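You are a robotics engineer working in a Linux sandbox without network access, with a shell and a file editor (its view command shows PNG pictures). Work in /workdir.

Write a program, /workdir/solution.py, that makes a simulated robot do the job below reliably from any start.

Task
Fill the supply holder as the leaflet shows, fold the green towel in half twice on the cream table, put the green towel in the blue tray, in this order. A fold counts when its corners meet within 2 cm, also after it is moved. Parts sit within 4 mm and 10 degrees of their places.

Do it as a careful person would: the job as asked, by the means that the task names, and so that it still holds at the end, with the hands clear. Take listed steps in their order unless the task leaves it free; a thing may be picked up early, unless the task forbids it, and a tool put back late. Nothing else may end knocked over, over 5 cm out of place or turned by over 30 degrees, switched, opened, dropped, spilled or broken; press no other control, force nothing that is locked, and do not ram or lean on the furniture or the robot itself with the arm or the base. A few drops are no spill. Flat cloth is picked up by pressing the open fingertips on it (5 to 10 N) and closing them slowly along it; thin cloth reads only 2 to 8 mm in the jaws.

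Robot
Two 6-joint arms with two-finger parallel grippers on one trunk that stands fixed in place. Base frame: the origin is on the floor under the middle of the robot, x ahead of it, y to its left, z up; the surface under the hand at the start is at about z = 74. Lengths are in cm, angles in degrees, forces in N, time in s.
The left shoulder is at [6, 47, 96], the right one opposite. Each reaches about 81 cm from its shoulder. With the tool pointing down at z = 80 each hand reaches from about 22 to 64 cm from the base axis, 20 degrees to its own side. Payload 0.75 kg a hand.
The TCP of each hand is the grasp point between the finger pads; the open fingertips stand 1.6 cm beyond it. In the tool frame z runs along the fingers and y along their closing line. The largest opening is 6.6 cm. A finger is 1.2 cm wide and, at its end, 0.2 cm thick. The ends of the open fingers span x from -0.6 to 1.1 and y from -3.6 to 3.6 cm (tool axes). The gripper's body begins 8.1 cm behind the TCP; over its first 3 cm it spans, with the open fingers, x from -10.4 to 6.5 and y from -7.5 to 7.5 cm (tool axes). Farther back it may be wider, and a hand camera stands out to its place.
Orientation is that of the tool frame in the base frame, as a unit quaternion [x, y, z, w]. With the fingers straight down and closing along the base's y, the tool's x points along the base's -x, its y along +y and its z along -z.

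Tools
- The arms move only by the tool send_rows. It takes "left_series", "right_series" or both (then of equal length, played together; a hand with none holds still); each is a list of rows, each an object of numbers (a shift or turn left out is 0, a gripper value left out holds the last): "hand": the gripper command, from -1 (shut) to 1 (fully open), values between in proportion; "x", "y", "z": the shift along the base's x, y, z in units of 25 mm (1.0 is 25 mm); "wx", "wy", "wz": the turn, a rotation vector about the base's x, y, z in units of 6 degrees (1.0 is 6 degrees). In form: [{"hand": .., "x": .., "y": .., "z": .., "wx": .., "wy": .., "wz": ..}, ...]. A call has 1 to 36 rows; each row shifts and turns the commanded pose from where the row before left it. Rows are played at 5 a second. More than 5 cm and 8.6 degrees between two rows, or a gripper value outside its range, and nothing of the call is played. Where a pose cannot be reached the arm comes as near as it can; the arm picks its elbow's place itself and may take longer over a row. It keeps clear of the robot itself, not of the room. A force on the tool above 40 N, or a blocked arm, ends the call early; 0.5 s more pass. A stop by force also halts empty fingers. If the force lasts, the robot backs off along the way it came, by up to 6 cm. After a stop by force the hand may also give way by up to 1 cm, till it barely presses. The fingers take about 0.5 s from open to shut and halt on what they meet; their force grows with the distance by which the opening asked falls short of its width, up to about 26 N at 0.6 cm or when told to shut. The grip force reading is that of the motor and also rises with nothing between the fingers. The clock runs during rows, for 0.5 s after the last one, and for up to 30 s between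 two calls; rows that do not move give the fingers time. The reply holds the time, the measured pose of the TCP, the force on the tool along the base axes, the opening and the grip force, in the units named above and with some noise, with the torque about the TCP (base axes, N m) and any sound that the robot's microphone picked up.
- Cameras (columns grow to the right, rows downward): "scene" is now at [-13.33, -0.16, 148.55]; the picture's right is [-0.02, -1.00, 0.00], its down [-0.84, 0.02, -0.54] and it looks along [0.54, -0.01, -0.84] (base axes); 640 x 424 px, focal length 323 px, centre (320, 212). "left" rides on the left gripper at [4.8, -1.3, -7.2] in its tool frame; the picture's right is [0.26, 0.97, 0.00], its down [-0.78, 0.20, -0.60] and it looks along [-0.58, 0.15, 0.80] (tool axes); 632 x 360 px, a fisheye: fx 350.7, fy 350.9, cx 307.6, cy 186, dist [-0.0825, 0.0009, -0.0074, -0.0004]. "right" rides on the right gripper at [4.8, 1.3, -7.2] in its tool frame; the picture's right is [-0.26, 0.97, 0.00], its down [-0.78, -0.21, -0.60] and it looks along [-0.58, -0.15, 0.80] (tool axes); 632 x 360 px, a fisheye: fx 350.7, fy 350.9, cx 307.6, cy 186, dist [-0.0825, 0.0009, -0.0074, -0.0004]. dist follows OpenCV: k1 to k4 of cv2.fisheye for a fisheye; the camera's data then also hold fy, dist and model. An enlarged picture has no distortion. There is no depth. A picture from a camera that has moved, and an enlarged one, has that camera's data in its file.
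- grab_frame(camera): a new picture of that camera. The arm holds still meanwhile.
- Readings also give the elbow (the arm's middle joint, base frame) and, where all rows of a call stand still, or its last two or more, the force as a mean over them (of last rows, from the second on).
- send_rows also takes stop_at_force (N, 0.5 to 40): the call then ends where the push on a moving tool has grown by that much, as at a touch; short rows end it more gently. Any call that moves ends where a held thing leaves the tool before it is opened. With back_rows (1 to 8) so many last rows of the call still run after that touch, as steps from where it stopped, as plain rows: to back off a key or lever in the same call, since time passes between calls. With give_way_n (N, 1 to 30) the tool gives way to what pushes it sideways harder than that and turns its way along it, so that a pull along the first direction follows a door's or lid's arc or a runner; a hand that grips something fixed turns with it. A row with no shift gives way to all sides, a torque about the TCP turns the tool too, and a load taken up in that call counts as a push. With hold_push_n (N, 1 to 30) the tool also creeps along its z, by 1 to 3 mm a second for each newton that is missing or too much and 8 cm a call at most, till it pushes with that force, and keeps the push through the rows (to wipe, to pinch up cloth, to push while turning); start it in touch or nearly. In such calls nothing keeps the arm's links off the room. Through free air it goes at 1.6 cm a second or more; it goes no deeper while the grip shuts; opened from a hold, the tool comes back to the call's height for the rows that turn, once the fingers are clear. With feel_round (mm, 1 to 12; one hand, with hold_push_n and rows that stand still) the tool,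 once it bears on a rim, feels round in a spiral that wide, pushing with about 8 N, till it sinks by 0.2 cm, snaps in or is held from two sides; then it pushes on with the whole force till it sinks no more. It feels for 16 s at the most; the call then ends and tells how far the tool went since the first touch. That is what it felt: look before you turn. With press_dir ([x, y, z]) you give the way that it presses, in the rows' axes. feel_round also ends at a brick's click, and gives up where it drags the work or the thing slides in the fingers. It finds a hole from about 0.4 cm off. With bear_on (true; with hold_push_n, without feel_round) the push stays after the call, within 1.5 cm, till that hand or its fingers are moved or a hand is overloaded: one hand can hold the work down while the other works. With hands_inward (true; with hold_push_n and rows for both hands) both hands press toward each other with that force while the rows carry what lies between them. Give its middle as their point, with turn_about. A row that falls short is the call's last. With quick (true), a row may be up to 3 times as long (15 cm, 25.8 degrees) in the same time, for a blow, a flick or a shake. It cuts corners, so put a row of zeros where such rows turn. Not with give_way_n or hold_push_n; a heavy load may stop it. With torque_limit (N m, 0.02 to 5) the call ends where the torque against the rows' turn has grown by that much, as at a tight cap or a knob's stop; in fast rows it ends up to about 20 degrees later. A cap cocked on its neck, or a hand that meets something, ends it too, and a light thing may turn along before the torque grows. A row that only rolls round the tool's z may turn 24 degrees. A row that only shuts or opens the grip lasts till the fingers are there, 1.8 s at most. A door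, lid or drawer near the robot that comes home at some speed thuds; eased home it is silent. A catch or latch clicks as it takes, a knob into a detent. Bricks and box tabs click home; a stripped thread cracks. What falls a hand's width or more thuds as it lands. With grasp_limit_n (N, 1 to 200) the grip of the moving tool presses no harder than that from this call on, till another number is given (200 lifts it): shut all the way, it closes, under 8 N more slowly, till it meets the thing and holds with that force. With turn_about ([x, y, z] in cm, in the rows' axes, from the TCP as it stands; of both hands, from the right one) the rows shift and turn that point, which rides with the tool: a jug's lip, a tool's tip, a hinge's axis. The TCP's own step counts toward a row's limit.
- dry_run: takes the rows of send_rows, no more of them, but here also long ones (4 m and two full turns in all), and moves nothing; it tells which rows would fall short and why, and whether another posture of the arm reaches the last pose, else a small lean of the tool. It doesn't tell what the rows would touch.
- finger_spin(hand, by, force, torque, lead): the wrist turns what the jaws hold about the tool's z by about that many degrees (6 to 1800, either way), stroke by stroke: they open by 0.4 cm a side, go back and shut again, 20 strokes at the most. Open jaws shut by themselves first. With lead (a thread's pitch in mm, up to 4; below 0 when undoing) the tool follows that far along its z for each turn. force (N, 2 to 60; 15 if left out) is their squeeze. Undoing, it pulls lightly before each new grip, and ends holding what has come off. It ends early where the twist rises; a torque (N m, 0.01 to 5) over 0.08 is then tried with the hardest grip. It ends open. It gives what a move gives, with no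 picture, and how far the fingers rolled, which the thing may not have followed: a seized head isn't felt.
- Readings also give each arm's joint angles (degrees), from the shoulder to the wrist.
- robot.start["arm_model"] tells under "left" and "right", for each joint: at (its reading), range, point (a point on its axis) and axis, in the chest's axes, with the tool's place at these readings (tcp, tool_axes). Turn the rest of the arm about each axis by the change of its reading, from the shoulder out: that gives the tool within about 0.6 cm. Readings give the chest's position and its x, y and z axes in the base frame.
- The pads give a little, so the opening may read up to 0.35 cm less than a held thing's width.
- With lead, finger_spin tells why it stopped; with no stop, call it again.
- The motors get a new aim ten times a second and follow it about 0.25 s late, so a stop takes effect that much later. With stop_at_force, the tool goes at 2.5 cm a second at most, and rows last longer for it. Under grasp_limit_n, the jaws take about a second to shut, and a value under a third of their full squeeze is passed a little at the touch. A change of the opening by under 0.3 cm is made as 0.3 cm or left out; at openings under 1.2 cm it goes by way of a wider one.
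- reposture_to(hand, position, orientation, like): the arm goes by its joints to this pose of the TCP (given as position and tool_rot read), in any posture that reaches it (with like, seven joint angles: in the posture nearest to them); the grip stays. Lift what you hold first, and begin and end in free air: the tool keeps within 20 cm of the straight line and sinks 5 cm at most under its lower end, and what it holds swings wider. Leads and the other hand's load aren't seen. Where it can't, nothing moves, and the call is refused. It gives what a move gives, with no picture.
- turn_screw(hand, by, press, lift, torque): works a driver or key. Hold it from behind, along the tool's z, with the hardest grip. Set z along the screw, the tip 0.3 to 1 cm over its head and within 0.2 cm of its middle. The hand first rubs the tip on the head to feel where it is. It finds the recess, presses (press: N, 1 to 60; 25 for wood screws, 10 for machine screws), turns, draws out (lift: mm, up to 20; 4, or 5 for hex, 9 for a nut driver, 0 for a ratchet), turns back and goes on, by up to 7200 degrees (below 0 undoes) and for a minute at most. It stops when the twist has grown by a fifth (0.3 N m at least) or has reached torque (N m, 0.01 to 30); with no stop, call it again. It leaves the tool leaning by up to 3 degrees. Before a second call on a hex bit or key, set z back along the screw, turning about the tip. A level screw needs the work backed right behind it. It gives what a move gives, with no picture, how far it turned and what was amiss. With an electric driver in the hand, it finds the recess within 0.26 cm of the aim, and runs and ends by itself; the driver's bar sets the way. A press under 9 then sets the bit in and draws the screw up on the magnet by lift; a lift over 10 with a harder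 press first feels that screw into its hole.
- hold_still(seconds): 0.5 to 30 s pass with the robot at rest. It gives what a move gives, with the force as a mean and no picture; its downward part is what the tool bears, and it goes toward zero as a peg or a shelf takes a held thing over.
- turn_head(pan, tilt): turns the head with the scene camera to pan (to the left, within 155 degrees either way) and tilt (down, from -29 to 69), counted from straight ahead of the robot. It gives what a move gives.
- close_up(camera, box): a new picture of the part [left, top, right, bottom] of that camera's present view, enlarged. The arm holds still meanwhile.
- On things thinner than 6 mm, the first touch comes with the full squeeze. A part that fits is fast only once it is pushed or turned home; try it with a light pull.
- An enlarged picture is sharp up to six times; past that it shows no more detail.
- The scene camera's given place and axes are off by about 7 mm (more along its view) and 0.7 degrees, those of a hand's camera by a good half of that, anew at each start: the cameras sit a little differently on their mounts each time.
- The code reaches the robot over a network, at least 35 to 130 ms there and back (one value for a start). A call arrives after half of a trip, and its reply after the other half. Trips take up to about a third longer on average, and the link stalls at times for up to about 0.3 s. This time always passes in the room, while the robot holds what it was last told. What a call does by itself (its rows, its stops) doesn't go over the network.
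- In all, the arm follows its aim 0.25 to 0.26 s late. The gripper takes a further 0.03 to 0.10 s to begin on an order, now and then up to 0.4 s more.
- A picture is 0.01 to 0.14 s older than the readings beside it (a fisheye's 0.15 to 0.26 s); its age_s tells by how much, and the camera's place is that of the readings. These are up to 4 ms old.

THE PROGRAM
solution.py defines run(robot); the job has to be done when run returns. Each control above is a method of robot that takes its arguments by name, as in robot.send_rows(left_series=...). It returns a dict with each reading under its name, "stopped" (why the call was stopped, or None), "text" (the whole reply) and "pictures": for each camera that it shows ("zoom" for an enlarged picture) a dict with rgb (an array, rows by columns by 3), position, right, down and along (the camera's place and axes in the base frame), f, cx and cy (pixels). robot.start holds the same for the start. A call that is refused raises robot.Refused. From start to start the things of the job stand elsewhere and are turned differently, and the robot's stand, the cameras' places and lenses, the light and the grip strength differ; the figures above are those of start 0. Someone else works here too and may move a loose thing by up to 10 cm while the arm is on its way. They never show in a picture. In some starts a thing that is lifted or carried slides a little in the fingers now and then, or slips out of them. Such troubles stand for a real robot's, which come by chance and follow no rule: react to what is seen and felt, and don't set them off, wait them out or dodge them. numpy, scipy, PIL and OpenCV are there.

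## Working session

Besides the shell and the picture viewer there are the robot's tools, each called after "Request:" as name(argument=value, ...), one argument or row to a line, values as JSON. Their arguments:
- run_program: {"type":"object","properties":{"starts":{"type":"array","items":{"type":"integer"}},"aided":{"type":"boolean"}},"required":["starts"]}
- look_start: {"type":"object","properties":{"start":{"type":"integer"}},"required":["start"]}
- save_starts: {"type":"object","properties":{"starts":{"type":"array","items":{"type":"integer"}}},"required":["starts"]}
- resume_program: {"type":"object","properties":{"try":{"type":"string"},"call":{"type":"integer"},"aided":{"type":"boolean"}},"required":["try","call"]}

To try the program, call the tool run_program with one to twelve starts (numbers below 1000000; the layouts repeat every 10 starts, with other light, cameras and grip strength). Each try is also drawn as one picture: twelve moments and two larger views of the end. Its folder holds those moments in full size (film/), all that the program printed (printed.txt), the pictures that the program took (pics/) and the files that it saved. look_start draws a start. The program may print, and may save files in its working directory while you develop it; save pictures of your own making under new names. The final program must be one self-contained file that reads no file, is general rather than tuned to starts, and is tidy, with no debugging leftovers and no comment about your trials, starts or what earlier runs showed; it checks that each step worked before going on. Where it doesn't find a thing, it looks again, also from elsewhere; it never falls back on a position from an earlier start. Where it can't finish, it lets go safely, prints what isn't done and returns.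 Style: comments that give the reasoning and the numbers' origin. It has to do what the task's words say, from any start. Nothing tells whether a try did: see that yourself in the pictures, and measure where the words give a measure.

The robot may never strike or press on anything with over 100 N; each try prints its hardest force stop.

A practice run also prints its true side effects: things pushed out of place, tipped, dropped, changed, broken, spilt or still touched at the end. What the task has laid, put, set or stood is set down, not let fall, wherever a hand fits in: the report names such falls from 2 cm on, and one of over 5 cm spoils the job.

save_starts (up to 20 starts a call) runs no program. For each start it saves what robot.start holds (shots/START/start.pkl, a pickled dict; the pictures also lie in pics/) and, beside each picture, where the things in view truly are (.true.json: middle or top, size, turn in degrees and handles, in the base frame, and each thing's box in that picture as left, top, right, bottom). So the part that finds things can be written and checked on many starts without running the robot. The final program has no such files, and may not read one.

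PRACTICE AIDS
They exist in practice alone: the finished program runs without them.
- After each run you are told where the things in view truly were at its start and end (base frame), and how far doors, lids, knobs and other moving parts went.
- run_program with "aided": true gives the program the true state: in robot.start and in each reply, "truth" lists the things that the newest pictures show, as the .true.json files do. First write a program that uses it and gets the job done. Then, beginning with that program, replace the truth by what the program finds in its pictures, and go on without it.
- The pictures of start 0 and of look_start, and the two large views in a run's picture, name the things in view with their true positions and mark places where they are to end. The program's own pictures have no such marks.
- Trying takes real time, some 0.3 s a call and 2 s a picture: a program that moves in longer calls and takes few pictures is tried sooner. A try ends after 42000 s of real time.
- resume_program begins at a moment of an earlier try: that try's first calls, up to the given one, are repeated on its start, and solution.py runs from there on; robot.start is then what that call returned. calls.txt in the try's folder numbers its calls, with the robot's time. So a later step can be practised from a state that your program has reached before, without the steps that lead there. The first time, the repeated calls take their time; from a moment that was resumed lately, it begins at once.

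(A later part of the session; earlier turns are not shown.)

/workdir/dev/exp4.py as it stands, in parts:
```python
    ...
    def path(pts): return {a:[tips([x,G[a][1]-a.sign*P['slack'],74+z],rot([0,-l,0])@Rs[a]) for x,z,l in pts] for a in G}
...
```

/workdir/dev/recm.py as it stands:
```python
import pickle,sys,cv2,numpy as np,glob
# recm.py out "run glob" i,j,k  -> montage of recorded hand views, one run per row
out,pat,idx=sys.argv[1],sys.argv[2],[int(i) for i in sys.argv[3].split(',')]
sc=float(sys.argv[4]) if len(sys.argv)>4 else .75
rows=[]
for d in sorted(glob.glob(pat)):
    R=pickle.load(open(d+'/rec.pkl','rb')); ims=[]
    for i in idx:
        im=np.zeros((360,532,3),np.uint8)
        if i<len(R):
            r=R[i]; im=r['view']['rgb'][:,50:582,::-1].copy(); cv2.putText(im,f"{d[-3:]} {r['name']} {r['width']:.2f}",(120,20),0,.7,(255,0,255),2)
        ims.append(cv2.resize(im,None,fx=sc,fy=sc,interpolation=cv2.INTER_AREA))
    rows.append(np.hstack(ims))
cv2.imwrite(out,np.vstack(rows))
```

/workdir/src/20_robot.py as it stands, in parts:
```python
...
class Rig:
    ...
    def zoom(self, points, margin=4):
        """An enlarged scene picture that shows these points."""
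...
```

```bash
cd /workdir && for n in 064 068 069 070; do for d in runs/${n}_*; do echo "== ${d#runs/}"; grep -E "SEEN folded|dragged|REC shut 1|  seen" $d/log.txt | head -5 | sed 's/^\[[0-9]*\] *//; s/, /,/g; s/  */ /g' | cut -c1-210; done; done
```

```text
== 064_start214
SEEN folded once [15.61 39.61] [ 33.5 21.2 33.5 -20.3 47.4 -20.1 47.7 19.2] [34.5,20.7,74.1]+[[-0.9,-40.1,0.1],[-0.2,-41.5,0.0],[0.4,-1.5,0.0]] max 41.5 top 75.8
dragged 25 [33.5,-0.6,74.2]+[[0.5,-29.6,17.9],[4.8,-30.1,13.4],[1.1,0.1,-0.1]] max 34.7 top 94.2
seen [ 32.7 -0.2 32.8 -13. 46.4 -14.1 46.8 -0.7]
SEEN folded twice [15.34 19.99] [ 31.8 -0.5 32.8 -20.1 47.7 -18.4 45.2 0.6] [33.5,-0.6,74.2]+[[-0.7,-0.2,0.0],[0.9,-0.6,0.7],[1.1,0.0,-0.1]] max 1.8 top 76.7
SEEN folded twice [15.35 20. ] [ 31.8 -1.1 33.3 -20.7 47.5 -19.4 45.4 0.3] [33.7,-1.2,74.2]+[[-0.8,-0.2,0.0],[0.5,-0.6,0.9],[1.2,-0.2,-0.1]] max 2.0 top 76.7
== 064_start216
SEEN folded once [15.39 40.12] [ 33. 21. 33.7 -20.6 47.8 -20.2 47.4 19.6] [33.8,21.3,74.1]+[[-0.2,-40.0,0.1],[0.4,-41.5,0.0],[0.5,-1.5,0.0]] max 41.5 top 75.8
dragged 30 [33.1,1.0,74.2]+[[0.2,-27.7,17.8],[2.1,-33.6,14.8],[0.5,-1.4,-0.1]] max 36.8 top 93.4
seen [ 32.5 0.5 32.1 -13.7 46. -14.1 46.9 -0.6]
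SEEN folded twice [15.18 20.3 ] [ 32.4 0.4 32.4 -20.2 47.5 -18.2 46.3 0.8] [33.1,1.0,74.3]+[[-0.5,-0.7,0.2],[0.0,-0.5,0.5],[0.5,-1.4,-0.2]] max 1.5 top 76.8
SEEN folded twice [15.19 20.28] [ 33. 1.9 31.2 -18. 46.5 -17.6 47.2 1.4] [34.3,2.8,74.2]+[[-0.7,-0.6,0.2],[-0.3,-0.4,0.2],[0.1,-1.4,-0.1]] max 1.4 top 76.8
== 064_start219
SEEN folded once [15.33 40.09] [ 33.4 21.4 33.6 -20.2 47.2 -20.4 47.9 19.6] [33.6,20.9,74.1]+[[-0.8,-40.2,0.1],[0.3,-41.6,0.0],[0.6,-1.7,0.0]] max 41.6 top 75.9
dragged 25 [32.1,0.9,74.2]+[[1.8,-33.2,16.1],[4.0,-33.9,15.1],[0.7,-1.4,-0.1]] max 37.3 top 92.7
seen [ 31.8 1.3 32.4 -13.5 46.1 -14.2 46.4 0.4]
SEEN folded twice [15.21 20.25] [ 31.8 1.3 32.4 -19.5 47.4 -17.5 45.7 1.6] [32.1,0.9,74.3]+[[-0.4,-0.8,0.2],[0.6,-0.5,0.4],[0.7,-1.4,-0.2]] max 1.6 top 76.3
SEEN folded twice [15.24 20.05] [ 32. 1.6 32.1 -18.8 47.1 -17.3 45.8 2. ] [32.4,1.3,74.1]+[[-0.5,-0.6,0.3],[0.2,-0.5,0.4],[0.5,-1.2,0.0]] max 1.3 top 76.2
== 064_start223
SEEN folded once [15.2 40.01] [ 33.4 21.2 33.7 -20.5 47.4 -20.5 47.7 19.3] [35.0,20.8,74.1]+[[-0.2,-40.1,0.1],[0.8,-41.5,0.0],[0.4,-1.5,0.0]] max 41.5 top 75.8
dragged 30 [33.6,0.8,74.2]+[[1.0,-32.5,16.3],[4.0,-33.6,14.2],[0.6,-1.3,-0.1]] max 36.7 top 92.4
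seen [ 31.9 1. 31.6 -13.3 45.6 -14.3 46.2 -0.1]
SEEN folded twice [15.04 20.43] [ 31.2 0.7 31.8 -19.3 46.1 -18.6 45.6 1.6] [33.6,0.9,74.2]+[[-0.5,-0.3,0.2],[0.4,-0.1,0.8],[0.6,-1.4,-0.1]] max 1.6 top 76.3
SEEN folded twice [14.99 20.46] [ 31.4 0.3 32. -19.6 46.3 -18.8 45.5 1.4] [33.9,0.2,74.1]+[[-0.6,0.0,0.1],[0.2,0.1,0.4],[0.3,-1.1,0.0]] max 1.4 top 76.2
== 068_start230
SEEN folded once [15.28 40.13] [ 33.4 21.9 33.2 -19.5 47.2 -19.7 47.7 20.2] [33.1,22.5,74.1]+[[-0.5,-40.1,0.1],[0.1,-41.5,0.0],[0.1,-1.5,0.0]] max 41.5 top 75.7
REC shut 1 0.68 [32.9,22.0,74.1]+[[1.9,-36.6,3.9],[3.5,-39.8,0.9],[0.1,-1.4,0.0]] max 40.0 top 78.0
dragged 30 [30.5,1.2,74.2]+[[3.5,-28.7,19.1],[4.8,-32.9,15.0],[0.3,-1.2,-0.1]] max 36.5 top 93.3
seen [ 30.7 0.6 30.4 -13.2 44.5 -13.9 45. -0.3]
SEEN folded twice [14.9 20.2] [ 30.7 0.6 30.8 -20.1 45.6 -18.5 45.3 0.5] [30.5,1.3,74.2]+[[0.9,0.0,0.2],[0.9,-0.6,0.6],[0.3,-1.3,-0.1]] max 1.5 top 76.1
== 068_start231
SEEN folded once [15.3 41.12] [ 35.4 23.9 33.6 -18.7 47.4 -18.8 48. 20.8] [35.0,23.5,74.1]+[[-2.1,-39.7,0.1],[-1.4,-42.5,0.0],[-1.4,-2.4,0.0]] max 42.5 top 75.8
REC shut 1 0.6 [34.9,22.9,74.1]+[[-0.3,-38.3,2.3],[2.2,-40.4,0.0],[-1.4,-2.4,0.0]] max 40.5 top 77.3
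dragged 25 [32.8,0.6,74.1]+[[0.0,-31.1,17.4],[3.9,-33.5,14.6],[-0.7,-1.6,0.0]] max 36.8 top 93.1
seen [ 33. 0.9 31.9 -13.3 46.5 -13.7 46.2 -0.4]
SEEN folded twice [15.87 20.28] [ 32.8 0.7 32.1 -19.5 48.2 -18.1 47.3 1. ] [32.7,0.7,74.1]+[[0.2,-0.2,0.2],[0.6,-0.1,1.1],[-0.6,-1.7,0.0]] max 2.3 top 78.0
== 068_start235
SEEN folded once [15.5 39.9] [ 33.4 23.1 33.5 -18.4 47.7 -18.1 47.5 21.4] [33.4,22.5,74.1]+[[-0.2,-40.1,0.1],[0.3,-41.5,0.0],[0.2,-1.5,0.0]] max 41.5 top 75.8
REC shut 1 0.7 [32.9,21.9,74.2]+[[3.3,-37.6,3.1],[4.8,-39.6,-0.1],[0.3,-1.3,-0.1]] max 39.9 top 77.3
dragged 25 [31.3,0.5,74.2]+[[1.9,-30.4,17.4],[5.5,-34.2,13.9],[0.4,-1.3,-0.1]] max 37.3 top 91.6
seen [ 31.2 0.9 31.3 -13.4 45.5 -14.2 45.5 0.2]
SEEN folded twice [15.23 20.21] [ 30.4 0.4 31.7 -19.9 45.7 -18.1 44.5 1.6] [31.3,0.6,74.2]+[[-0.6,-0.5,0.1],[-0.2,-0.8,1.3],[0.4,-1.3,-0.1]] max 1.6 top 76.1
== 068_start237
SEEN folded once [15.7 39.7] [ 38.8 23.5 39. -18. 53.3 -17.5 53.1 21.7] [38.5,22.5,74.1]+[[-0.1,-40.0,0.1],[0.4,-41.6,0.0],[0.2,-1.7,0.0]] max 41.6 top 75.9
REC shut 1 0.71 [38.0,22.0,74.1]+[[3.1,-36.4,3.0],[5.5,-39.4,0.0],[0.4,-1.6,0.0]] max 39.8 top 77.1
dragged 30 [36.0,0.4,74.2]+[[2.8,-29.2,18.4],[5.9,-34.7,13.6],[0.5,-1.3,-0.1]] max 37.7 top 92.6
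seen [ 36.3 1.3 36.1 -12.9 50.5 -14. 50.8 0.4]
SEEN folded twice [15.15 20.42] [ 35.8 1.2 36.6 -19.4 50.8 -18. 49.8 2. ] [36.0,0.3,74.2]+[[-0.4,0.0,0.3],[-0.2,-0.6,0.7],[0.5,-1.3,-0.1]] max 1.6 top 76.0
== 069_start230
SEEN folded once [15.37 39.92] [ 33.4 21.9 33.2 -19.5 47.4 -19.6 47.7 20.2] [33.0,22.4,74.2]+[[-0.3,-40.1,0.0],[0.2,-41.4,-0.1],[0.5,-1.5,-0.1]] max 41.4 top 75.8
REC shut 1 0.78 [32.8,22.1,74.2]+[[1.9,-36.4,3.5],[3.6,-39.2,0.2],[0.5,-1.3,-0.1]] max 39.4 top 77.7
dragged 30 [31.0,1.4,74.3]+[[2.6,-28.7,18.8],[3.9,-33.6,14.7],[0.7,-1.1,-0.2]] max 36.9 top 93.1
seen [ 31.3 0.7 30.8 -13.2 44.5 -14. 45.6 -0.6]
SEEN folded twice [14.84 20.23] [ 31.3 0.8 30.7 -19.9 44.8 -19.5 46.1 0.1] [31.0,1.4,74.3]+[[0.6,-0.2,0.1],[0.8,-0.5,0.3],[0.7,-1.1,-0.2]] max 1.3 top 76.4
== 069_start232
SEEN folded once [15.39 40.1 ] [ 33.7 23.7 33.6 -17.8 47.8 -17.6 47.9 22.1] [33.6,22.6,74.1]+[[-0.9,-40.1,0.1],[-0.4,-41.6,0.0],[0.1,-1.5,0.0]] max 41.6 top 75.6
REC shut 1 0.3 [33.3,21.8,74.1]+[[1.9,-38.2,2.6],[3.0,-39.1,0.0],[0.2,-1.5,0.0]] max 39.2 top 77.2
dragged 20 [32.3,0.0,74.1]+[[1.3,-33.3,16.1],[3.7,-34.2,14.9],[0.2,-1.4,0.0]] max 37.5 top 92.8
seen [ 32.6 1. 32.3 -13.3 46.5 -14.1 46.9 0. ]
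SEEN folded twice [15.21 20.23] [ 32.5 0.8 32.8 -19.9 47.7 -18. 46. 1.1] [32.3,0.0,74.2]+[[-0.7,-0.9,0.3],[-0.3,-0.8,0.6],[0.2,-1.4,-0.1]] max 1.4 top 76.3
== 069_start235
SEEN folded once [15.14 40.24] [ 33. 22.9 34.1 -18.7 47.6 -18.4 47.2 21.8] [33.2,22.4,74.1]+[[-0.1,-40.1,0.1],[1.1,-41.6,0.0],[0.1,-1.5,0.0]] max 41.6 top 75.8
REC shut 1 0.29 [32.9,21.7,74.1]+[[3.2,-37.9,2.9],[6.1,-39.3,0.0],[0.2,-1.5,0.0]] max 39.8 top 77.4
dragged 25 [32.6,0.8,74.1]+[[2.3,-34.3,14.4],[4.1,-34.7,14.1],[0.2,-1.4,0.0]] max 37.7 top 92.8
seen [ 32.5 1.2 32.3 -13.1 46.7 -14.3 46.7 0.4]
SEEN folded twice [15.31 20.55] [ 31.6 0.8 32.8 -19.3 47.3 -18.1 45.7 2.3] [32.6,0.8,74.2]+[[-0.8,-0.5,0.2],[0.1,-0.1,0.5],[0.2,-1.5,-0.1]] max 1.5 top 76.5
== 069_start237
SEEN folded once [15.83 39.8 ] [ 38.7 23.4 38.7 -17.9 52.8 -17.6 52.8 21.7] [38.4,22.4,74.1]+[[-0.1,-40.0,0.2],[0.2,-41.4,0.1],[0.0,-1.4,0.0]] max 41.4 top 75.7
REC shut 1 0.61 [38.1,21.8,74.1]+[[3.2,-37.0,3.1],[4.4,-39.3,0.8],[0.0,-1.3,0.0]] max 39.6 top 77.2
dragged 30 [35.8,0.2,74.2]+[[3.7,-32.3,16.5],[4.8,-33.9,14.1],[0.1,-1.3,-0.1]] max 37.0 top 91.2
seen [ 36. 1.2 35.8 -13.2 50.5 -14.2 50.3 0.5]
SEEN folded twice [15.08 20.37] [ 35.8 1.1 36.4 -19.9 51.2 -17.5 50. 1.3] [35.8,0.3,74.1]+[[0.2,-0.4,0.2],[-0.1,-1.4,1.6],[0.1,-1.4,0.0]] max 2.1 top 76.2
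== 070_start230
SEEN folded once [15.7 39.6] [ 33.5 21.7 33.8 -20. 47.7 -19.4 47.5 19.7] [33.1,22.3,74.1]+[[-0.2,-40.2,0.1],[0.5,-41.6,0.0],[0.2,-1.6,0.0]] max 41.6 top 75.7
REC shut 1 0.76 [32.6,21.8,74.1]+[[2.7,-37.0,3.1],[5.1,-39.6,0.0],[0.3,-1.5,0.0]] max 39.9 top 77.2
dragged 30 [31.1,1.0,74.2]+[[3.1,-28.1,18.6],[5.1,-32.7,13.9],[0.3,-1.3,-0.1]] max 35.9 top 92.8
seen [ 31.4 0.3 30.8 -13.1 44.8 -13.9 45.6 -1. ]
SEEN folded twice [14.7 20.1] [ 31.2 0.3 31. -20.4 44.9 -19.3 45.4 0.2] [31.1,1.0,74.2]+[[0.4,0.1,0.2],[0.5,-1.0,2.2],[0.3,-1.3,-0.1]] max 2.5 top 76.5
== 070_start232
SEEN folded once [15.6 40.03] [ 33.7 23.7 33.5 -17.7 47.6 -17.5 47.8 22. ] [33.6,22.6,74.1]+[[-0.8,-40.1,0.1],[-0.5,-41.4,0.0],[-0.1,-1.4,0.0]] max 41.4 top 75.7
REC shut 1 1.2 [33.3,21.6,74.2]+[[1.1,-37.4,3.6],[2.5,-40.2,-0.1],[0.1,-1.3,-0.1]] max 40.3 top 77.8
dragged 20 [31.0,-0.2,74.2]+[[3.2,-26.8,19.8],[5.1,-32.2,14.9],[0.2,-1.1,-0.1]] max 35.8 top 94.0
seen [ 31.2 0.7 31.6 -13.4 46.3 -14. 45.5 0.6]
SEEN folded twice [14.65 20.44] [ 31.2 0.8 32.1 -20.2 46. -18.1 44.6 1.4] [31.0,-0.1,74.2]+[[3.7,-1.9,0.2],[0.3,-3.3,4.6],[0.2,-1.2,-0.1]] max 5.7 top 78.8
== 070_start233
SEEN folded once [15.2 40.13] [ 33.5 22.8 33.5 -18.9 47.3 -18.9 47.8 21.2] [34.0,22.4,74.1]+[[-0.7,-40.1,0.1],[0.1,-41.6,0.0],[0.1,-1.5,0.0]] max 41.6 top 75.8
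REC shut 1 0.66 [33.7,21.8,74.1]+[[1.9,-37.2,3.3],[4.0,-39.2,0.0],[0.2,-1.5,0.0]] max 39.4 top 77.4
dragged 30 [32.7,1.0,74.1]+[[1.2,-33.4,15.5],[3.4,-34.0,13.9],[0.3,-1.4,0.0]] max 36.9 top 92.7
seen [ 32.3 1.2 32.4 -13.8 46.2 -14.6 46.6 0.2]
SEEN folded twice [15.01 20.19] [ 32.2 1.1 32.4 -19.6 47.4 -18. 46.4 1.2] [32.7,1.0,74.2]+[[-0.1,-0.8,0.3],[0.6,-0.5,0.8],[0.3,-1.5,-0.1]] max 1.5 top 76.5
== 070_start235
SEEN folded once [15.1 40.2] [ 33. 22.9 34.2 -18.7 47.4 -18.4 47.2 21.8] [33.1,22.4,74.1]+[[0.0,-40.1,0.1],[1.3,-41.6,0.0],[0.2,-1.5,0.0]] max 41.6 top 75.9
REC shut 1 0.85 [32.9,22.1,74.1]+[[3.2,-38.6,2.4],[5.1,-39.6,0.0],[0.2,-1.5,0.0]] max 39.9 top 77.2
dragged 25 [32.1,0.8,74.1]+[[2.4,-33.7,15.5],[4.5,-34.0,14.5],[0.2,-1.5,0.0]] max 37.2 top 92.3
seen [ 32. 1.2 31.7 -13.3 45.8 -14. 46.2 0.2]
SEEN folded twice [15.1 20.45] [ 31. 0.9 31.9 -19.2 46.1 -17.9 45.1 1.9] [32.1,0.8,74.2]+[[-0.9,-0.4,0.2],[0.3,-0.2,0.8],[0.2,-1.5,-0.1]] max 1.6 top 76.1
== 070_start237
SEEN folded once [15.93 39.51] [ 38.7 23.1 38.8 -18.1 53. -17.5 52.6 21.4] [38.5,22.1,74.1]+[[0.0,-39.9,0.2],[0.2,-41.2,0.0],[-0.2,-1.2,0.0]] max 41.2 top 75.6
REC shut 1 0.68 [38.0,21.5,74.2]+[[3.7,-37.2,2.0],[5.9,-38.2,0.4],[0.0,-1.2,-0.1]] max 38.7 top 77.5
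dragged 30 [37.0,0.0,74.2]+[[1.9,-32.4,16.1],[5.8,-32.8,14.0],[-0.1,-1.3,-0.1]] max 36.2 top 92.2
seen [ 37.2 1. 36.5 -13.3 50.8 -14.3 51.2 -0.2]
SEEN folded twice [15.18 20.05] [ 37.1 0.8 37. -19.6 52.2 -18.1 51. 1.1] [37.0,0.0,74.2]+[[0.1,-0.3,0.5],[0.9,-0.2,0.7],[-0.1,-1.3,-0.1]] max 1.7 top 76.5
== 070_start238
SEEN folded once [15.31 40.11] [ 33.7 21.7 33.2 -19.7 47.3 -20. 47.9 20. ] [33.8,22.7,74.1]+[[-1.1,-40.0,0.1],[-0.7,-41.4,0.0],[0.1,-1.4,0.0]] max 41.4 top 75.7
REC shut 1 0.68 [33.5,22.3,74.1]+[[0.6,-37.6,3.0],[2.7,-39.8,0.0],[0.2,-1.3,0.0]] max 39.9 top 77.2
dragged 30 [32.1,1.8,74.2]+[[0.3,-31.7,16.9],[4.0,-33.7,14.2],[0.3,-1.3,-0.1]] max 36.8 top 92.5
seen [ 32.2 0.7 31.9 -13.6 46.1 -14.4 46.5 -0.2]
SEEN folded twice [14.96 20.26] [ 32.1 0.6 32.3 -20.2 47.3 -18.8 46.5 0.3] [32.1,1.8,74.2]+[[0.2,-0.7,0.2],[0.7,-0.9,1.3],[0.3,-1.3,-0.1]] max 1.7 top 76.2
== 070_start244
SEEN folded once [15.12 39.91] [ 32.9 23.3 32.7 -16.7 47.1 -17.9 47.4 22.1] [32.3,22.5,74.1]+[[0.1,-40.1,0.0],[1.6,-41.6,0.0],[0.7,-1.6,0.0]] max 41.6 top 75.9
REC shut 1 0.66 [32.0,22.0,74.1]+[[1.5,-35.2,3.2],[6.2,-38.5,0.7],[0.7,-1.5,0.0]] max 39.0 top 77.3
dragged 20 [30.9,0.3,74.2]+[[2.0,-33.0,16.6],[4.8,-33.2,14.5],[0.9,-1.2,-0.1]] max 37.0 top 92.2
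seen [ 31.4 1.1 31.6 -13. 45.6 -14.2 45.9 0.1]
SEEN folded twice [15.5 19.95] [ 31.3 0.9 32. -19.1 46.2 -18.4 47.2 1. ] [30.8,0.2,74.2]+[[1.0,0.3,0.2],[1.9,0.1,1.2],[0.9,-1.2,-0.1]] max 2.2 top 76.8
== 070_start246
SEEN folded once [15.25 39.8 ] [ 33.4 22.4 32.6 -17.7 47.3 -19. 47.7 20.8] [31.8,22.6,74.1]+[[-0.9,-40.1,0.1],[0.3,-41.5,0.1],[0.0,-1.5,0.0]] max 41.5 top 75.9
REC shut 1 0.29 [31.4,22.2,74.1]+[[1.2,-35.6,3.0],[6.3,-38.0,0.5],[0.2,-1.4,0.0]] max 38.5 top 78.1
dragged 25 [28.3,0.0,74.2]+[[3.0,-31.6,17.0],[6.7,-32.3,14.8],[0.4,-1.2,-0.1]] max 36.2 top 92.1
seen [ 29.99 -0.3 30.49 -13.7 45.09 -14.6 44.49 -0.7 ]
SEEN folded twice [14.73 20.71] [ 29.9 -0.5 31.1 -20.5 45.2 -18.9 45.1 0.6] [28.2,0.0,74.2]+[[1.6,0.8,0.2],[1.3,-0.2,0.3],[0.5,-1.3,-0.1]] max 2.4 top 77.4
```

```bash
cd /workdir && ls runs/070_start230 runs/070_start230/pics | head -80; cat runs/070_start230/log.txt | cut -c1-170 | tail -45
```

```text
runs/070_start230:
cal.pkl
calls.txt
film
film.png
k001.jpg
k002.jpg
k003.jpg
k004.jpg
k005.jpg
k006.jpg
k007.jpg
k008.jpg
log.txt
pics
printed.txt
rec.pkl
solution.py

runs/070_start230/pics:
000_left.json
000_left.png
000_right.json
000_right.png
000_scene.json
000_scene.png
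005_scene.json
005_scene.png
006_zoom.json
006_zoom.png
007_zoom.json
007_zoom.png
008_zoom.json
008_zoom.png
009_zoom.json
009_zoom.png
010_zoom.json
010_zoom.png
011_zoom.json
011_zoom.png
015_left.json
015_left.png
018_left.json
018_left.png
020_left.json
020_left.png
021_zoom.json
021_zoom.png
024_zoom.json
024_zoom.png
025_zoom.json
025_zoom.png
029_right.json
029_right.png
032_right.json
032_right.png
034_right.json
034_right.png
035_zoom.json
035_zoom.png
039_right.json
039_right.png
040_zoom.json
040_zoom.png
043_right.json
043_right.png
044_zoom.json
044_zoom.png
049_left.json
049_left.png
050_zoom.json
050_zoom.png
052_right.json
052_right.png
053_zoom.json
053_zoom.png
065_zoom.json
065_zoom.png
074_zoom.json
074_zoom.png
[136] sight right 0.97 [-0.03 -0.26  0.02  0.27 -0.54 -0.05]
[173]   level [(array([40.38, 18.63, 74.26]), array([ -0.41,  -0.25, -85.34]), [-3.3, 2.0, 16.3], [0.19, 0.05, -0.02]), (array([ 43.53, -14.57,  74.37]), array([ 1.14, -0
[246]   closing stopped in row 10 (right hand): the held thing left the tool [0.51, 0.54]
[278]   shut [(array([40.92, 18.  , 74.29]), 0.22, array([ -0.22,  -2.17, -85.54])), (array([ 44.46, -13.8 ,  74.35]), 0.22, array([ 1.12, -3.15, 94.22]))]
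[280] PINCH [ 2.9 -2.2  4.  -1. ]
[339]   carried [(array([ 0.35, -0.44, -0.59]), 0.22), (array([-0.43, -0.07, -0.98]), 0.22)] None
[352]   carried [(array([-0.16, -0.18, -0.04]), 0.22), (array([-0.07,  0.04, -0.16]), 0.22)] None
[383] SEEN folded once [15.7 39.6] [ 33.5  21.7  33.8 -20.   47.7 -19.4  47.5  19.7] [33.1, 22.3, 74.1]+[[-0.2, -40.2, 0.1], [0.5, -41.6, 0.0], [0.2, -1.6, 0.0]] max 41.6
[396]   new towel 0.0
[442]   level [(array([ 40.59, -16.9 ,  74.83]), array([  1.38, -30.76,  -1.49]), [-1.2, -4.6, 11.9], [0.28, -0.05, 0.11])]
[442]   SW level w 6.18 tilt 1.7 in 5.68 out -0.49 F 4.6 11.9 T -0.28
[446] REC level 0 6.18 [33.1, 22.3, 74.1]+[[0.0, -40.1, 0.1], [0.7, -41.5, 0.1], [0.2, -1.6, 0.0]] max 41.5 top 75.7
[501]   shut [(array([ 41.24, -13.67,  74.85]), 0.76, array([  8.08, -31.03,  -3.95]))]
[501]   SW end w 0.76 tilt 8.7 in 6.2 out 5.45 F 6.2 16.2 T -0.16
[504] REC shut 1 0.76 [32.6, 21.8, 74.1]+[[2.7, -37.0, 3.1], [5.1, -39.6, 0.0], [0.3, -1.5, 0.0]] max 39.9 top 77.2
[536]   carried [(array([-0.97,  0.13, -1.2 ]), 0.38)] None
[539] dragged 30 [31.1, 1.0, 74.2]+[[3.1, -28.1, 18.6], [5.1, -32.7, 13.9], [0.3, -1.3, -0.1]] max 35.9 top 92.8
[539]   seen [ 31.4   0.3  30.8 -13.1  44.8 -13.9  45.6  -1. ]
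[570]   carried [(array([ 0.3 , -0.44, -0.17]), 0.38)] None
[583]   carried [(array([ 0.27, -0.06, -0.06]), 0.38)] None
[618] SEEN folded twice [14.7 20.1] [ 31.2   0.3  31.  -20.4  44.9 -19.3  45.4   0.2] [31.1, 1.0, 74.2]+[[0.4, 0.1, 0.2], [0.5, -1.0, 2.2], [0.3, -1.3, -0.1]] max 2.5 top
[632]   new tray 0.0
[632]  thing Tray [ 0.26 -0.54 -0.09  0.08  0.56 -0.4 ] 0.7 127
[641]   new tray 0.0
[641]  thing Tray [-0.38  0.9   0.08  0.18  0.13  0.39] 0.63 115
[654] SEEN folded twice [14.79 20.1 ] [ 31.2   0.2  31.  -20.4  45.6 -18.6  45.4   0.2] [31.1, 1.0, 74.2]+[[0.4, 0.1, 0.2], [0.5, -1.0, 2.2], [0.3, -1.3, -0.1]] max 2.5 t
[663]   new towel 0.0
[717]   level [(array([33.21, -2.29, 74.56]), array([-4.  ,  0.  ,  0.02]), [-1.5, -2.7, 15.7], [0.13, 0.22, 0.06])]
[717]   SW level w 6.48 tilt 4.0 in 5.92 out -0.54 F -2.7 15.7 T 0.13
[720] REC level 2 6.48 [31.2, 1.1, 74.1]+[[0.4, 0.1, 0.2], [0.4, -1.1, 2.4], [0.3, -1.3, 0.0]] max 2.7 top 76.5
[768]   shut [(array([33.12, -5.14, 74.93]), 0.7, array([-7.69, -1.37,  0.57]))]
[768]   SW end w 0.7 tilt 7.7 in 5.88 out 5.19 F 8.9 16.5 T -0.03
[770] REC shut 3 0.7 [31.2, -4.1, 75.3]+[[-0.1, 0.2, 0.7], [-0.1, -0.1, 4.2], [0.9, -0.1, -0.2]] max 4.5 top 79.5
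[795]   carried [(array([ 0.31, -1.38, -2.08]), 0.43)] None
[803]   carried [(array([ 0.28, -0.07, -0.09]), 0.43)] None
[806] REC hung 4 0.43 [31.4, -9.0, 96.3]+[[0.0, 0.0, 0.8], [0.3, -0.4, 4.3], [1.0, -0.2, -0.2]] max 4.6 top 100.6
[873]   carried [(array([-0.13,  0.05,  0.39]), 0.43)] None
[905]   carried [(array([0.06, 0.12, 0.89]), 0.43)] None
[918]   carried [(array([0.08, 0.28, 0.05]), 0.43)] None
[936] REC pinned 5 0.43 [35.8, -39.2, 76.1]+[[-0.1, 0.1, 0.8], [0.5, 0.6, 4.2], [0.2, 1.0, -0.2]] max 4.4 top 80.3
[936]    tip [ 35.88 -38.23  75.38] [-3.6, -0.1, 7.0]
[965] REC opened 6 6.4 [37.3, -39.3, 74.7]+[[0.1, 0.2, 0.3], [0.1, 0.4, 1.5], [1.5, 0.2, 0.7]] max 1.7 top 76.7
[965]    tip [ 38.78 -38.25  74.95] [-4.6, -0.1, 8.4] None
[984] SNAP END 8 [37.1, -39.4, 74.5]+[[0.0, 0.3, 0.3], [-0.1, 0.6, 1.6], [1.4, 0.1, 0.8]] max 1.8 top 76.7 6.43 [ 25.08 -49.95 107.08]
[989] STOWED 1.0 [21.24 15.29]
```

```bash
cd /workdir && python3 - <<'E'
import glob,re,os
for s in (230,232,238,244,246,233):
    d=f'runs/070_start{s}'
    print(s,[os.path.basename(f) for f in sorted(glob.glob(d+'/pics/*zoom.png'))][-12:])
E
python3 mont.py /tmp/m.png 3 0.8 runs/070_start230/pics/0{8,9}*zoom.png 2>&1 | tail -1; ls runs/070_start230/pics | tail -30; cat mont.py
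```

```text
230 ['101_zoom.png', '102_zoom.png', '106_zoom.png', '111_zoom.png', '113_zoom.png', '114_zoom.png', '117_zoom.png', '141_zoom.png', '142_zoom.png', '143_zoom.png', '144_zoom.png', '145_zoom.png']
232 ['099_zoom.png', '100_zoom.png', '104_zoom.png', '109_zoom.png', '111_zoom.png', '112_zoom.png', '115_zoom.png', '138_zoom.png', '139_zoom.png', '140_zoom.png', '141_zoom.png', '142_zoom.png']
238 ['100_zoom.png', '101_zoom.png', '105_zoom.png', '110_zoom.png', '112_zoom.png', '113_zoom.png', '116_zoom.png', '139_zoom.png', '140_zoom.png', '141_zoom.png', '142_zoom.png', '143_zoom.png']
244 ['100_zoom.png', '101_zoom.png', '105_zoom.png', '110_zoom.png', '112_zoom.png', '113_zoom.png', '116_zoom.png', '139_zoom.png', '140_zoom.png', '141_zoom.png', '142_zoom.png', '143_zoom.png']
246 ['098_zoom.png', '099_zoom.png', '103_zoom.png', '108_zoom.png', '110_zoom.png', '111_zoom.png', '114_zoom.png', '137_zoom.png', '138_zoom.png', '139_zoom.png', '140_zoom.png', '141_zoom.png']
233 ['099_zoom.png', '100_zoom.png', '104_zoom.png', '109_zoom.png', '111_zoom.png', '112_zoom.png', '115_zoom.png', '138_zoom.png', '139_zoom.png', '140_zoom.png', '141_zoom.png', '142_zoom.png']
FileNotFoundError: [Errno 2] No such file or directory: 'runs/070_start230/pics/08*zoom.png'
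110_right.json
110_right.png
111_zoom.json
111_zoom.png
113_zoom.json
113_zoom.png
114_zoom.json
114_zoom.png
117_zoom.json
117_zoom.png
122_right.json
122_right.png
126_right.json
126_right.png
129_right.json
129_right.png
135_right.json
135_right.png
138_right.json
138_right.png
141_zoom.json
141_zoom.png
142_zoom.json
142_zoom.png
143_zoom.json
143_zoom.png
144_zoom.json
144_zoom.png
145_zoom.json
145_zoom.png
import sys
from PIL import Image, ImageDraw
def mont(files,out,cols=2,scale=1.0,label=True):
    ims=[Image.open(f).convert('RGB') for f in files]
    ims=[i.resize((int(i.width*scale),int(i.height*scale)),Image.LANCZOS) for i in ims]
    w=max(i.width for i in ims);h=max(i.height for i in ims)
    rows=(len(ims)+cols-1)//cols
    m=Image.new('RGB',(w*cols,h*rows))
    for k,i in enumerate(ims):
        if label: ImageDraw.Draw(i).text((3,3),'/'.join(files[k].replace('/pics','').split('/')[-2:]),fill=(255,0,255))
        m.paste(i,(k%cols*w,k//cols*h))
    m.save(out)
if __name__=='__main__':
    mont(sys.argv[4:],sys.argv[1],int(sys.argv[2]),float(sys.argv[3]))
```

```bash
cd /workdir && python3 mont.py /tmp/m.png 3 0.8 runs/070_start230/pics/102_zoom.png runs/070_start232/pics/100_zoom.png runs/070_start238/pics/101_zoom.png runs/070_start244/pics/101_zoom.png runs/070_start246/pics/099_zoom.png runs/070_start233/pics/100_zoom.png; python3 mont.py /tmp/m2.png 3 0.8 runs/070_start230/pics/101_zoom.png runs/070_start232/pics/099_zoom.png runs/070_start238/pics/100_zoom.png runs/070_start244/pics/100_zoom.png runs/070_start246/pics/098_zoom.png runs/070_start233/pics/099_zoom.png; python3 dev/recm.py /tmp/m3.png "runs/070_start23[0238]" 0,1,2 0.75
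```

```text
(no output)
```

View /tmp/m.png

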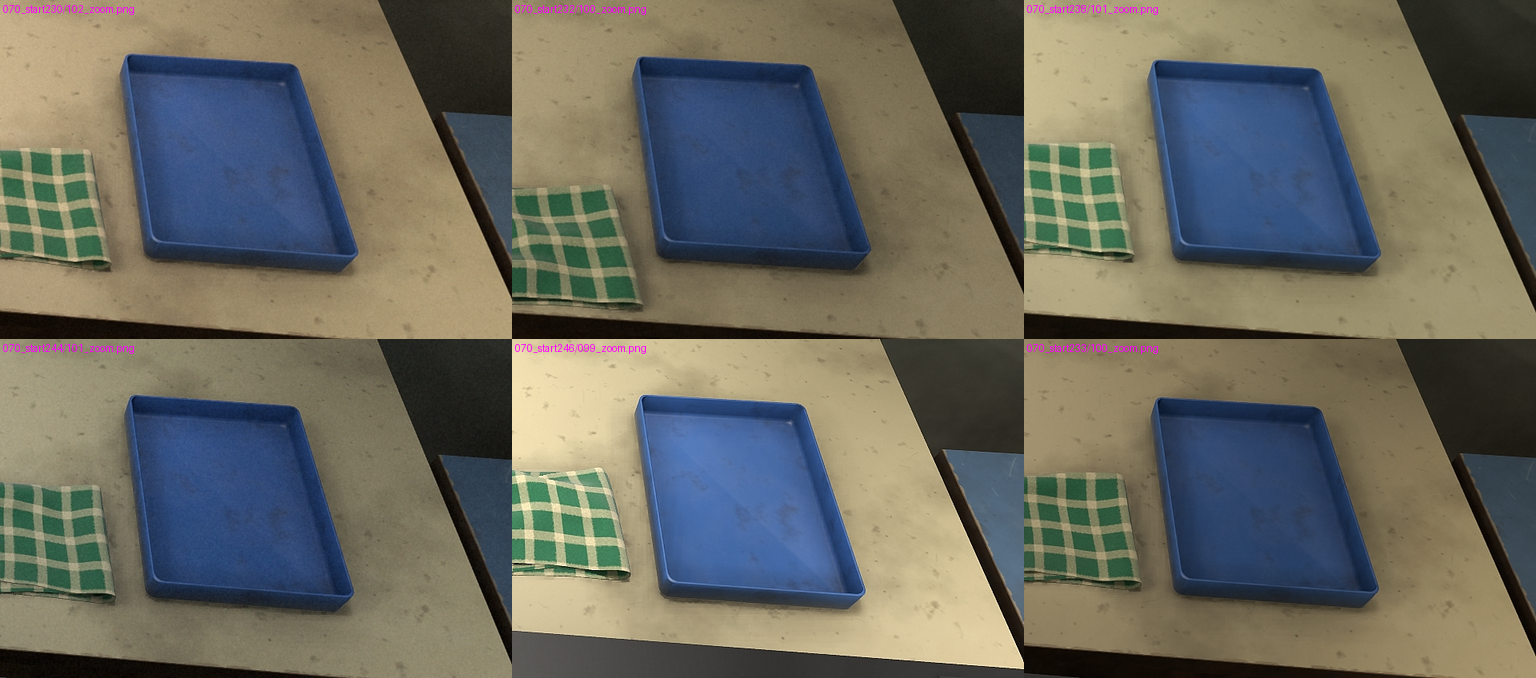

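View /tmp/m3.png

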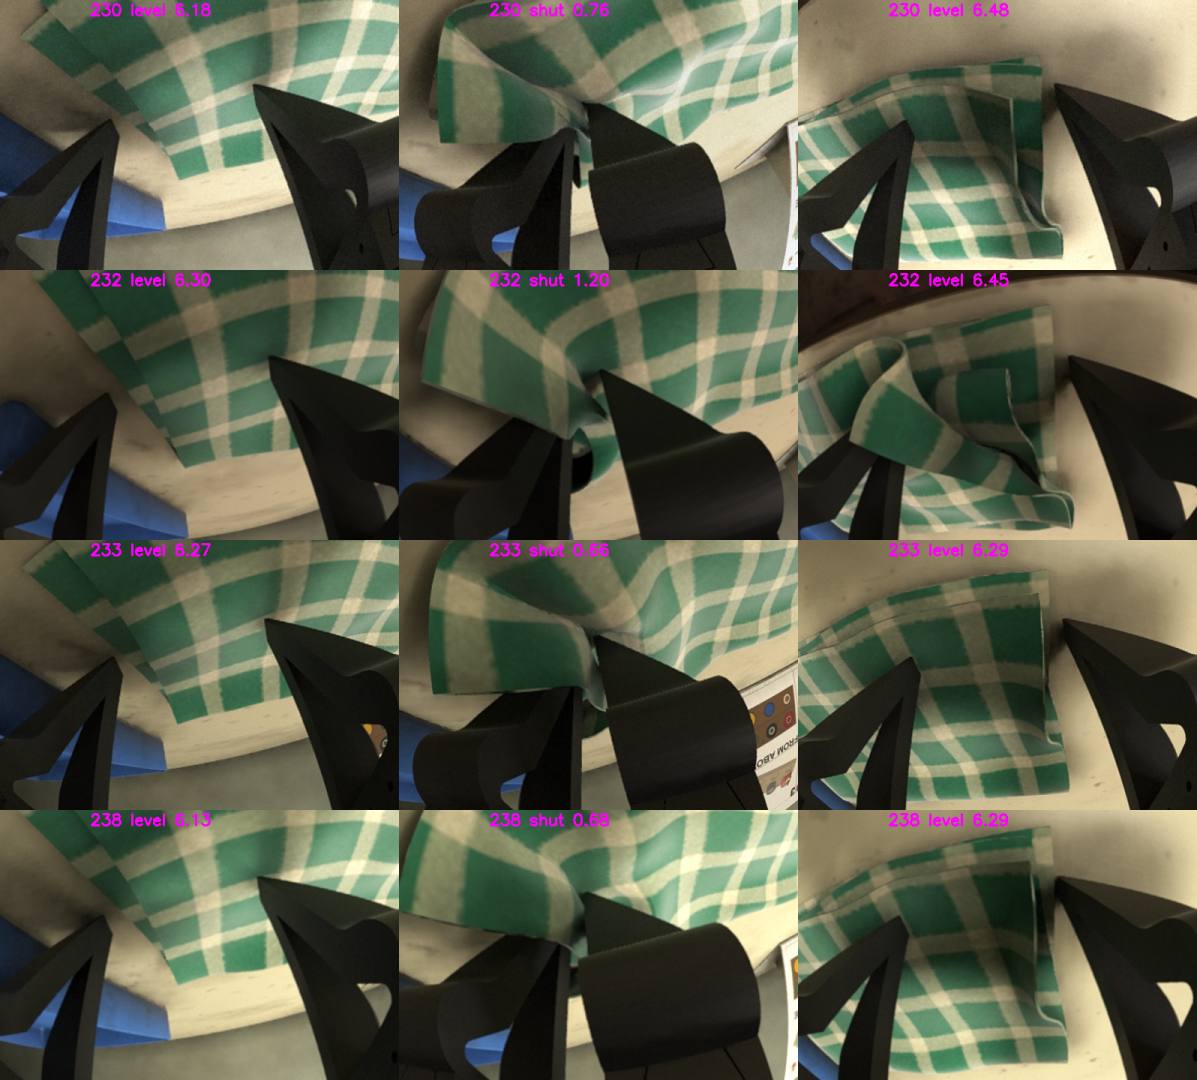

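```bash
cd /workdir && python3 mont.py /tmp/m.png 3 1.0 runs/070_start244/k002.jpg runs/070_start246/k002.jpg runs/070_start233/k002.jpg runs/070_start244/k003.jpg runs/070_start246/k003.jpg runs/070_start233/k003.jpg; python3 dev/recm.py /tmp/m3.png "runs/070_start24[46]" 0,1,2 0.75; grep -E "SW|level|shut" runs/070_start24[46]/log.txt | cut -c1-200
```

```text
runs/070_start244/log.txt:[168]   level [(array([46.92, 16.26, 74.35]), array([ -0.76,  -0.36, -84.98]), [-5.9, 5.6, 15.8], [0.23, -0.16, 0.04]), (array([ 49.28, -16.92,  74.36]), array([ 0.24, -0.29,
runs/070_start244/log.txt:[251]   shut [(array([47.32, 16.04, 74.38]), 0.42, array([ -0.87,  -1.11, -84.65])), (array([ 49.55, -16.65,  74.33]), 0.43, array([ 0.26, -0.81, 94.37]))]
runs/070_start244/log.txt:[404]   level [(array([ 39.55, -15.29,  74.65]), array([  1.46, -20.65,  -0.85]), [-3.9, -3.8, 11.5], [0.23, 0.03, 0.13])]
runs/070_start244/log.txt:[404]   SW level w 6.22 tilt 1.6 in 5.82 out -0.39 F 3.8 11.5 T -0.23
runs/070_start244/log.txt:[407] REC level 0 6.22 [32.3, 22.5, 74.1]+[[0.2, -40.0, 0.0], [1.7, -41.5, 0.0], [0.7, -1.6, 0.0]] max 41.5 top 75.9
runs/070_start244/log.txt:[466]   shut [(array([ 40.19, -12.  ,  74.66]), 0.66, array([  8.65, -21.16,  -2.6 ]))]
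runs/070_start244/log.txt:[466]   SW end w 0.66 tilt 8.9 in 6.34 out 5.68 F 9.4 22.1 T 0.04
runs/070_start244/log.txt:[470] REC shut 1 0.66 [32.0, 22.0, 74.1]+[[1.5, -35.2, 3.2], [6.2, -38.5, 0.7], [0.7, -1.5, 0.0]] max 39.0 top 77.3
runs/070_start244/log.txt:[714]   level [(array([34.11, -1.37, 74.43]), array([-3.68, -0.  , -0.58]), [-0.1, -2.1, 17.0], [0.03, 0.09, 0.06])]
runs/070_start244/log.txt:[714]   SW level w 6.5 tilt 3.7 in 5.91 out -0.57 F -2.1 17.0 T 0.03
runs/070_start244/log.txt:[718] REC level 2 6.5 [30.9, 0.4, 74.2]+[[0.9, 0.2, 0.2], [1.8, -0.1, 1.4], [0.9, -1.3, -0.1]] max 2.3 top 76.7
runs/070_start244/log.txt:[781]   shut [(array([33.86, -4.45, 74.49]), 0.85, array([-8.1 , -1.31,  0.23]))]
runs/070_start244/log.txt:[781]   SW end w 0.85 tilt 8.1 in 6.17 out 5.33 F 7.1 16.5 T -0.08
runs/070_start244/log.txt:[784] REC shut 3 0.85 [30.9, -4.3, 74.1]+[[1.0, -0.5, 1.4], [1.5, -0.5, 1.9], [0.8, -0.5, 0.0]] max 2.5 top 77.7
runs/070_start246/log.txt:[147]   level [(array([45.93, 18.34, 74.45]), array([ -0.12,  -0.71, -90.69]), [-5.3, 5.0, 15.6], [0.16, 0.21, -0.05]), (array([ 45.66, -14.98,  74.44]), array([ 0.62, -0.44,
runs/070_start246/log.txt:[220]   shut [(array([46.03, 18.07, 74.44]), 0.5, array([ -0.38,  -1.09, -91.01])), (array([ 46.01, -14.66,  74.46]), 0.46, array([ 0.62, -0.82, 88.28]))]
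runs/070_start246/log.txt:[355]   level [(array([ 39.42, -16.23,  74.87]), array([  1.6 , -25.82,  -1.09]), [-4.5, -5.0, 13.6], [0.1, 0.11, 0.09])]
runs/070_start246/log.txt:[355]   SW level w 6.24 tilt 1.8 in 5.8 out -0.44 F 5.0 13.6 T -0.1
runs/070_start246/log.txt:[357] REC level 0 6.24 [31.8, 22.6, 74.1]+[[-0.8, -40.0, 0.1], [0.4, -41.4, 0.1], [0.0, -1.5, 0.0]] max 41.4 top 75.9
runs/070_start246/log.txt:[410]   shut [(array([ 40.11, -12.59,  74.89]), 0.29, array([  8.87, -26.7 ,  -3.11]))]
runs/070_start246/log.txt:[410]   SW end w 0.29 tilt 9.3 in 6.47 out 6.18 F 5.9 16.5 T -0.11
runs/070_start246/log.txt:[413] REC shut 1 0.29 [31.4, 22.2, 74.1]+[[1.2, -35.6, 3.0], [6.3, -38.0, 0.5], [0.2, -1.4, 0.0]] max 38.5 top 78.1
runs/070_start246/log.txt:[638]   level [(array([32.16, -1.95, 74.53]), array([-3.82, -0.29,  0.88]), [-2.4, -5.3, 17.1], [0.33, 0.17, 0.13])]
runs/070_start246/log.txt:[638]   SW level w 6.5 tilt 3.8 in 5.8 out -0.68 F -5.3 17.1 T 0.33
runs/070_start246/log.txt:[641] REC level 2 6.5 [28.2, 0.0, 74.1]+[[1.5, 0.9, 0.4], [1.0, -0.2, 1.1], [0.5, -1.2, 0.0]] max 2.4 top 77.4
runs/070_start246/log.txt:[706]   shut [(array([32.03, -5.03, 74.6 ]), 0.46, array([-7.56, -1.52,  1.92]))]
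runs/070_start246/log.txt:[706]   SW end w 0.46 tilt 7.6 in 5.87 out 5.41 F 7.8 17.5 T -0.06
runs/070_start246/log.txt:[709] REC shut 3 0.46 [28.2, -4.5, 74.3]+[[1.3, -0.1, 1.1], [0.5, 0.0, 4.5], [0.2, -0.2, 0.1]] max 4.5 top 78.8
```

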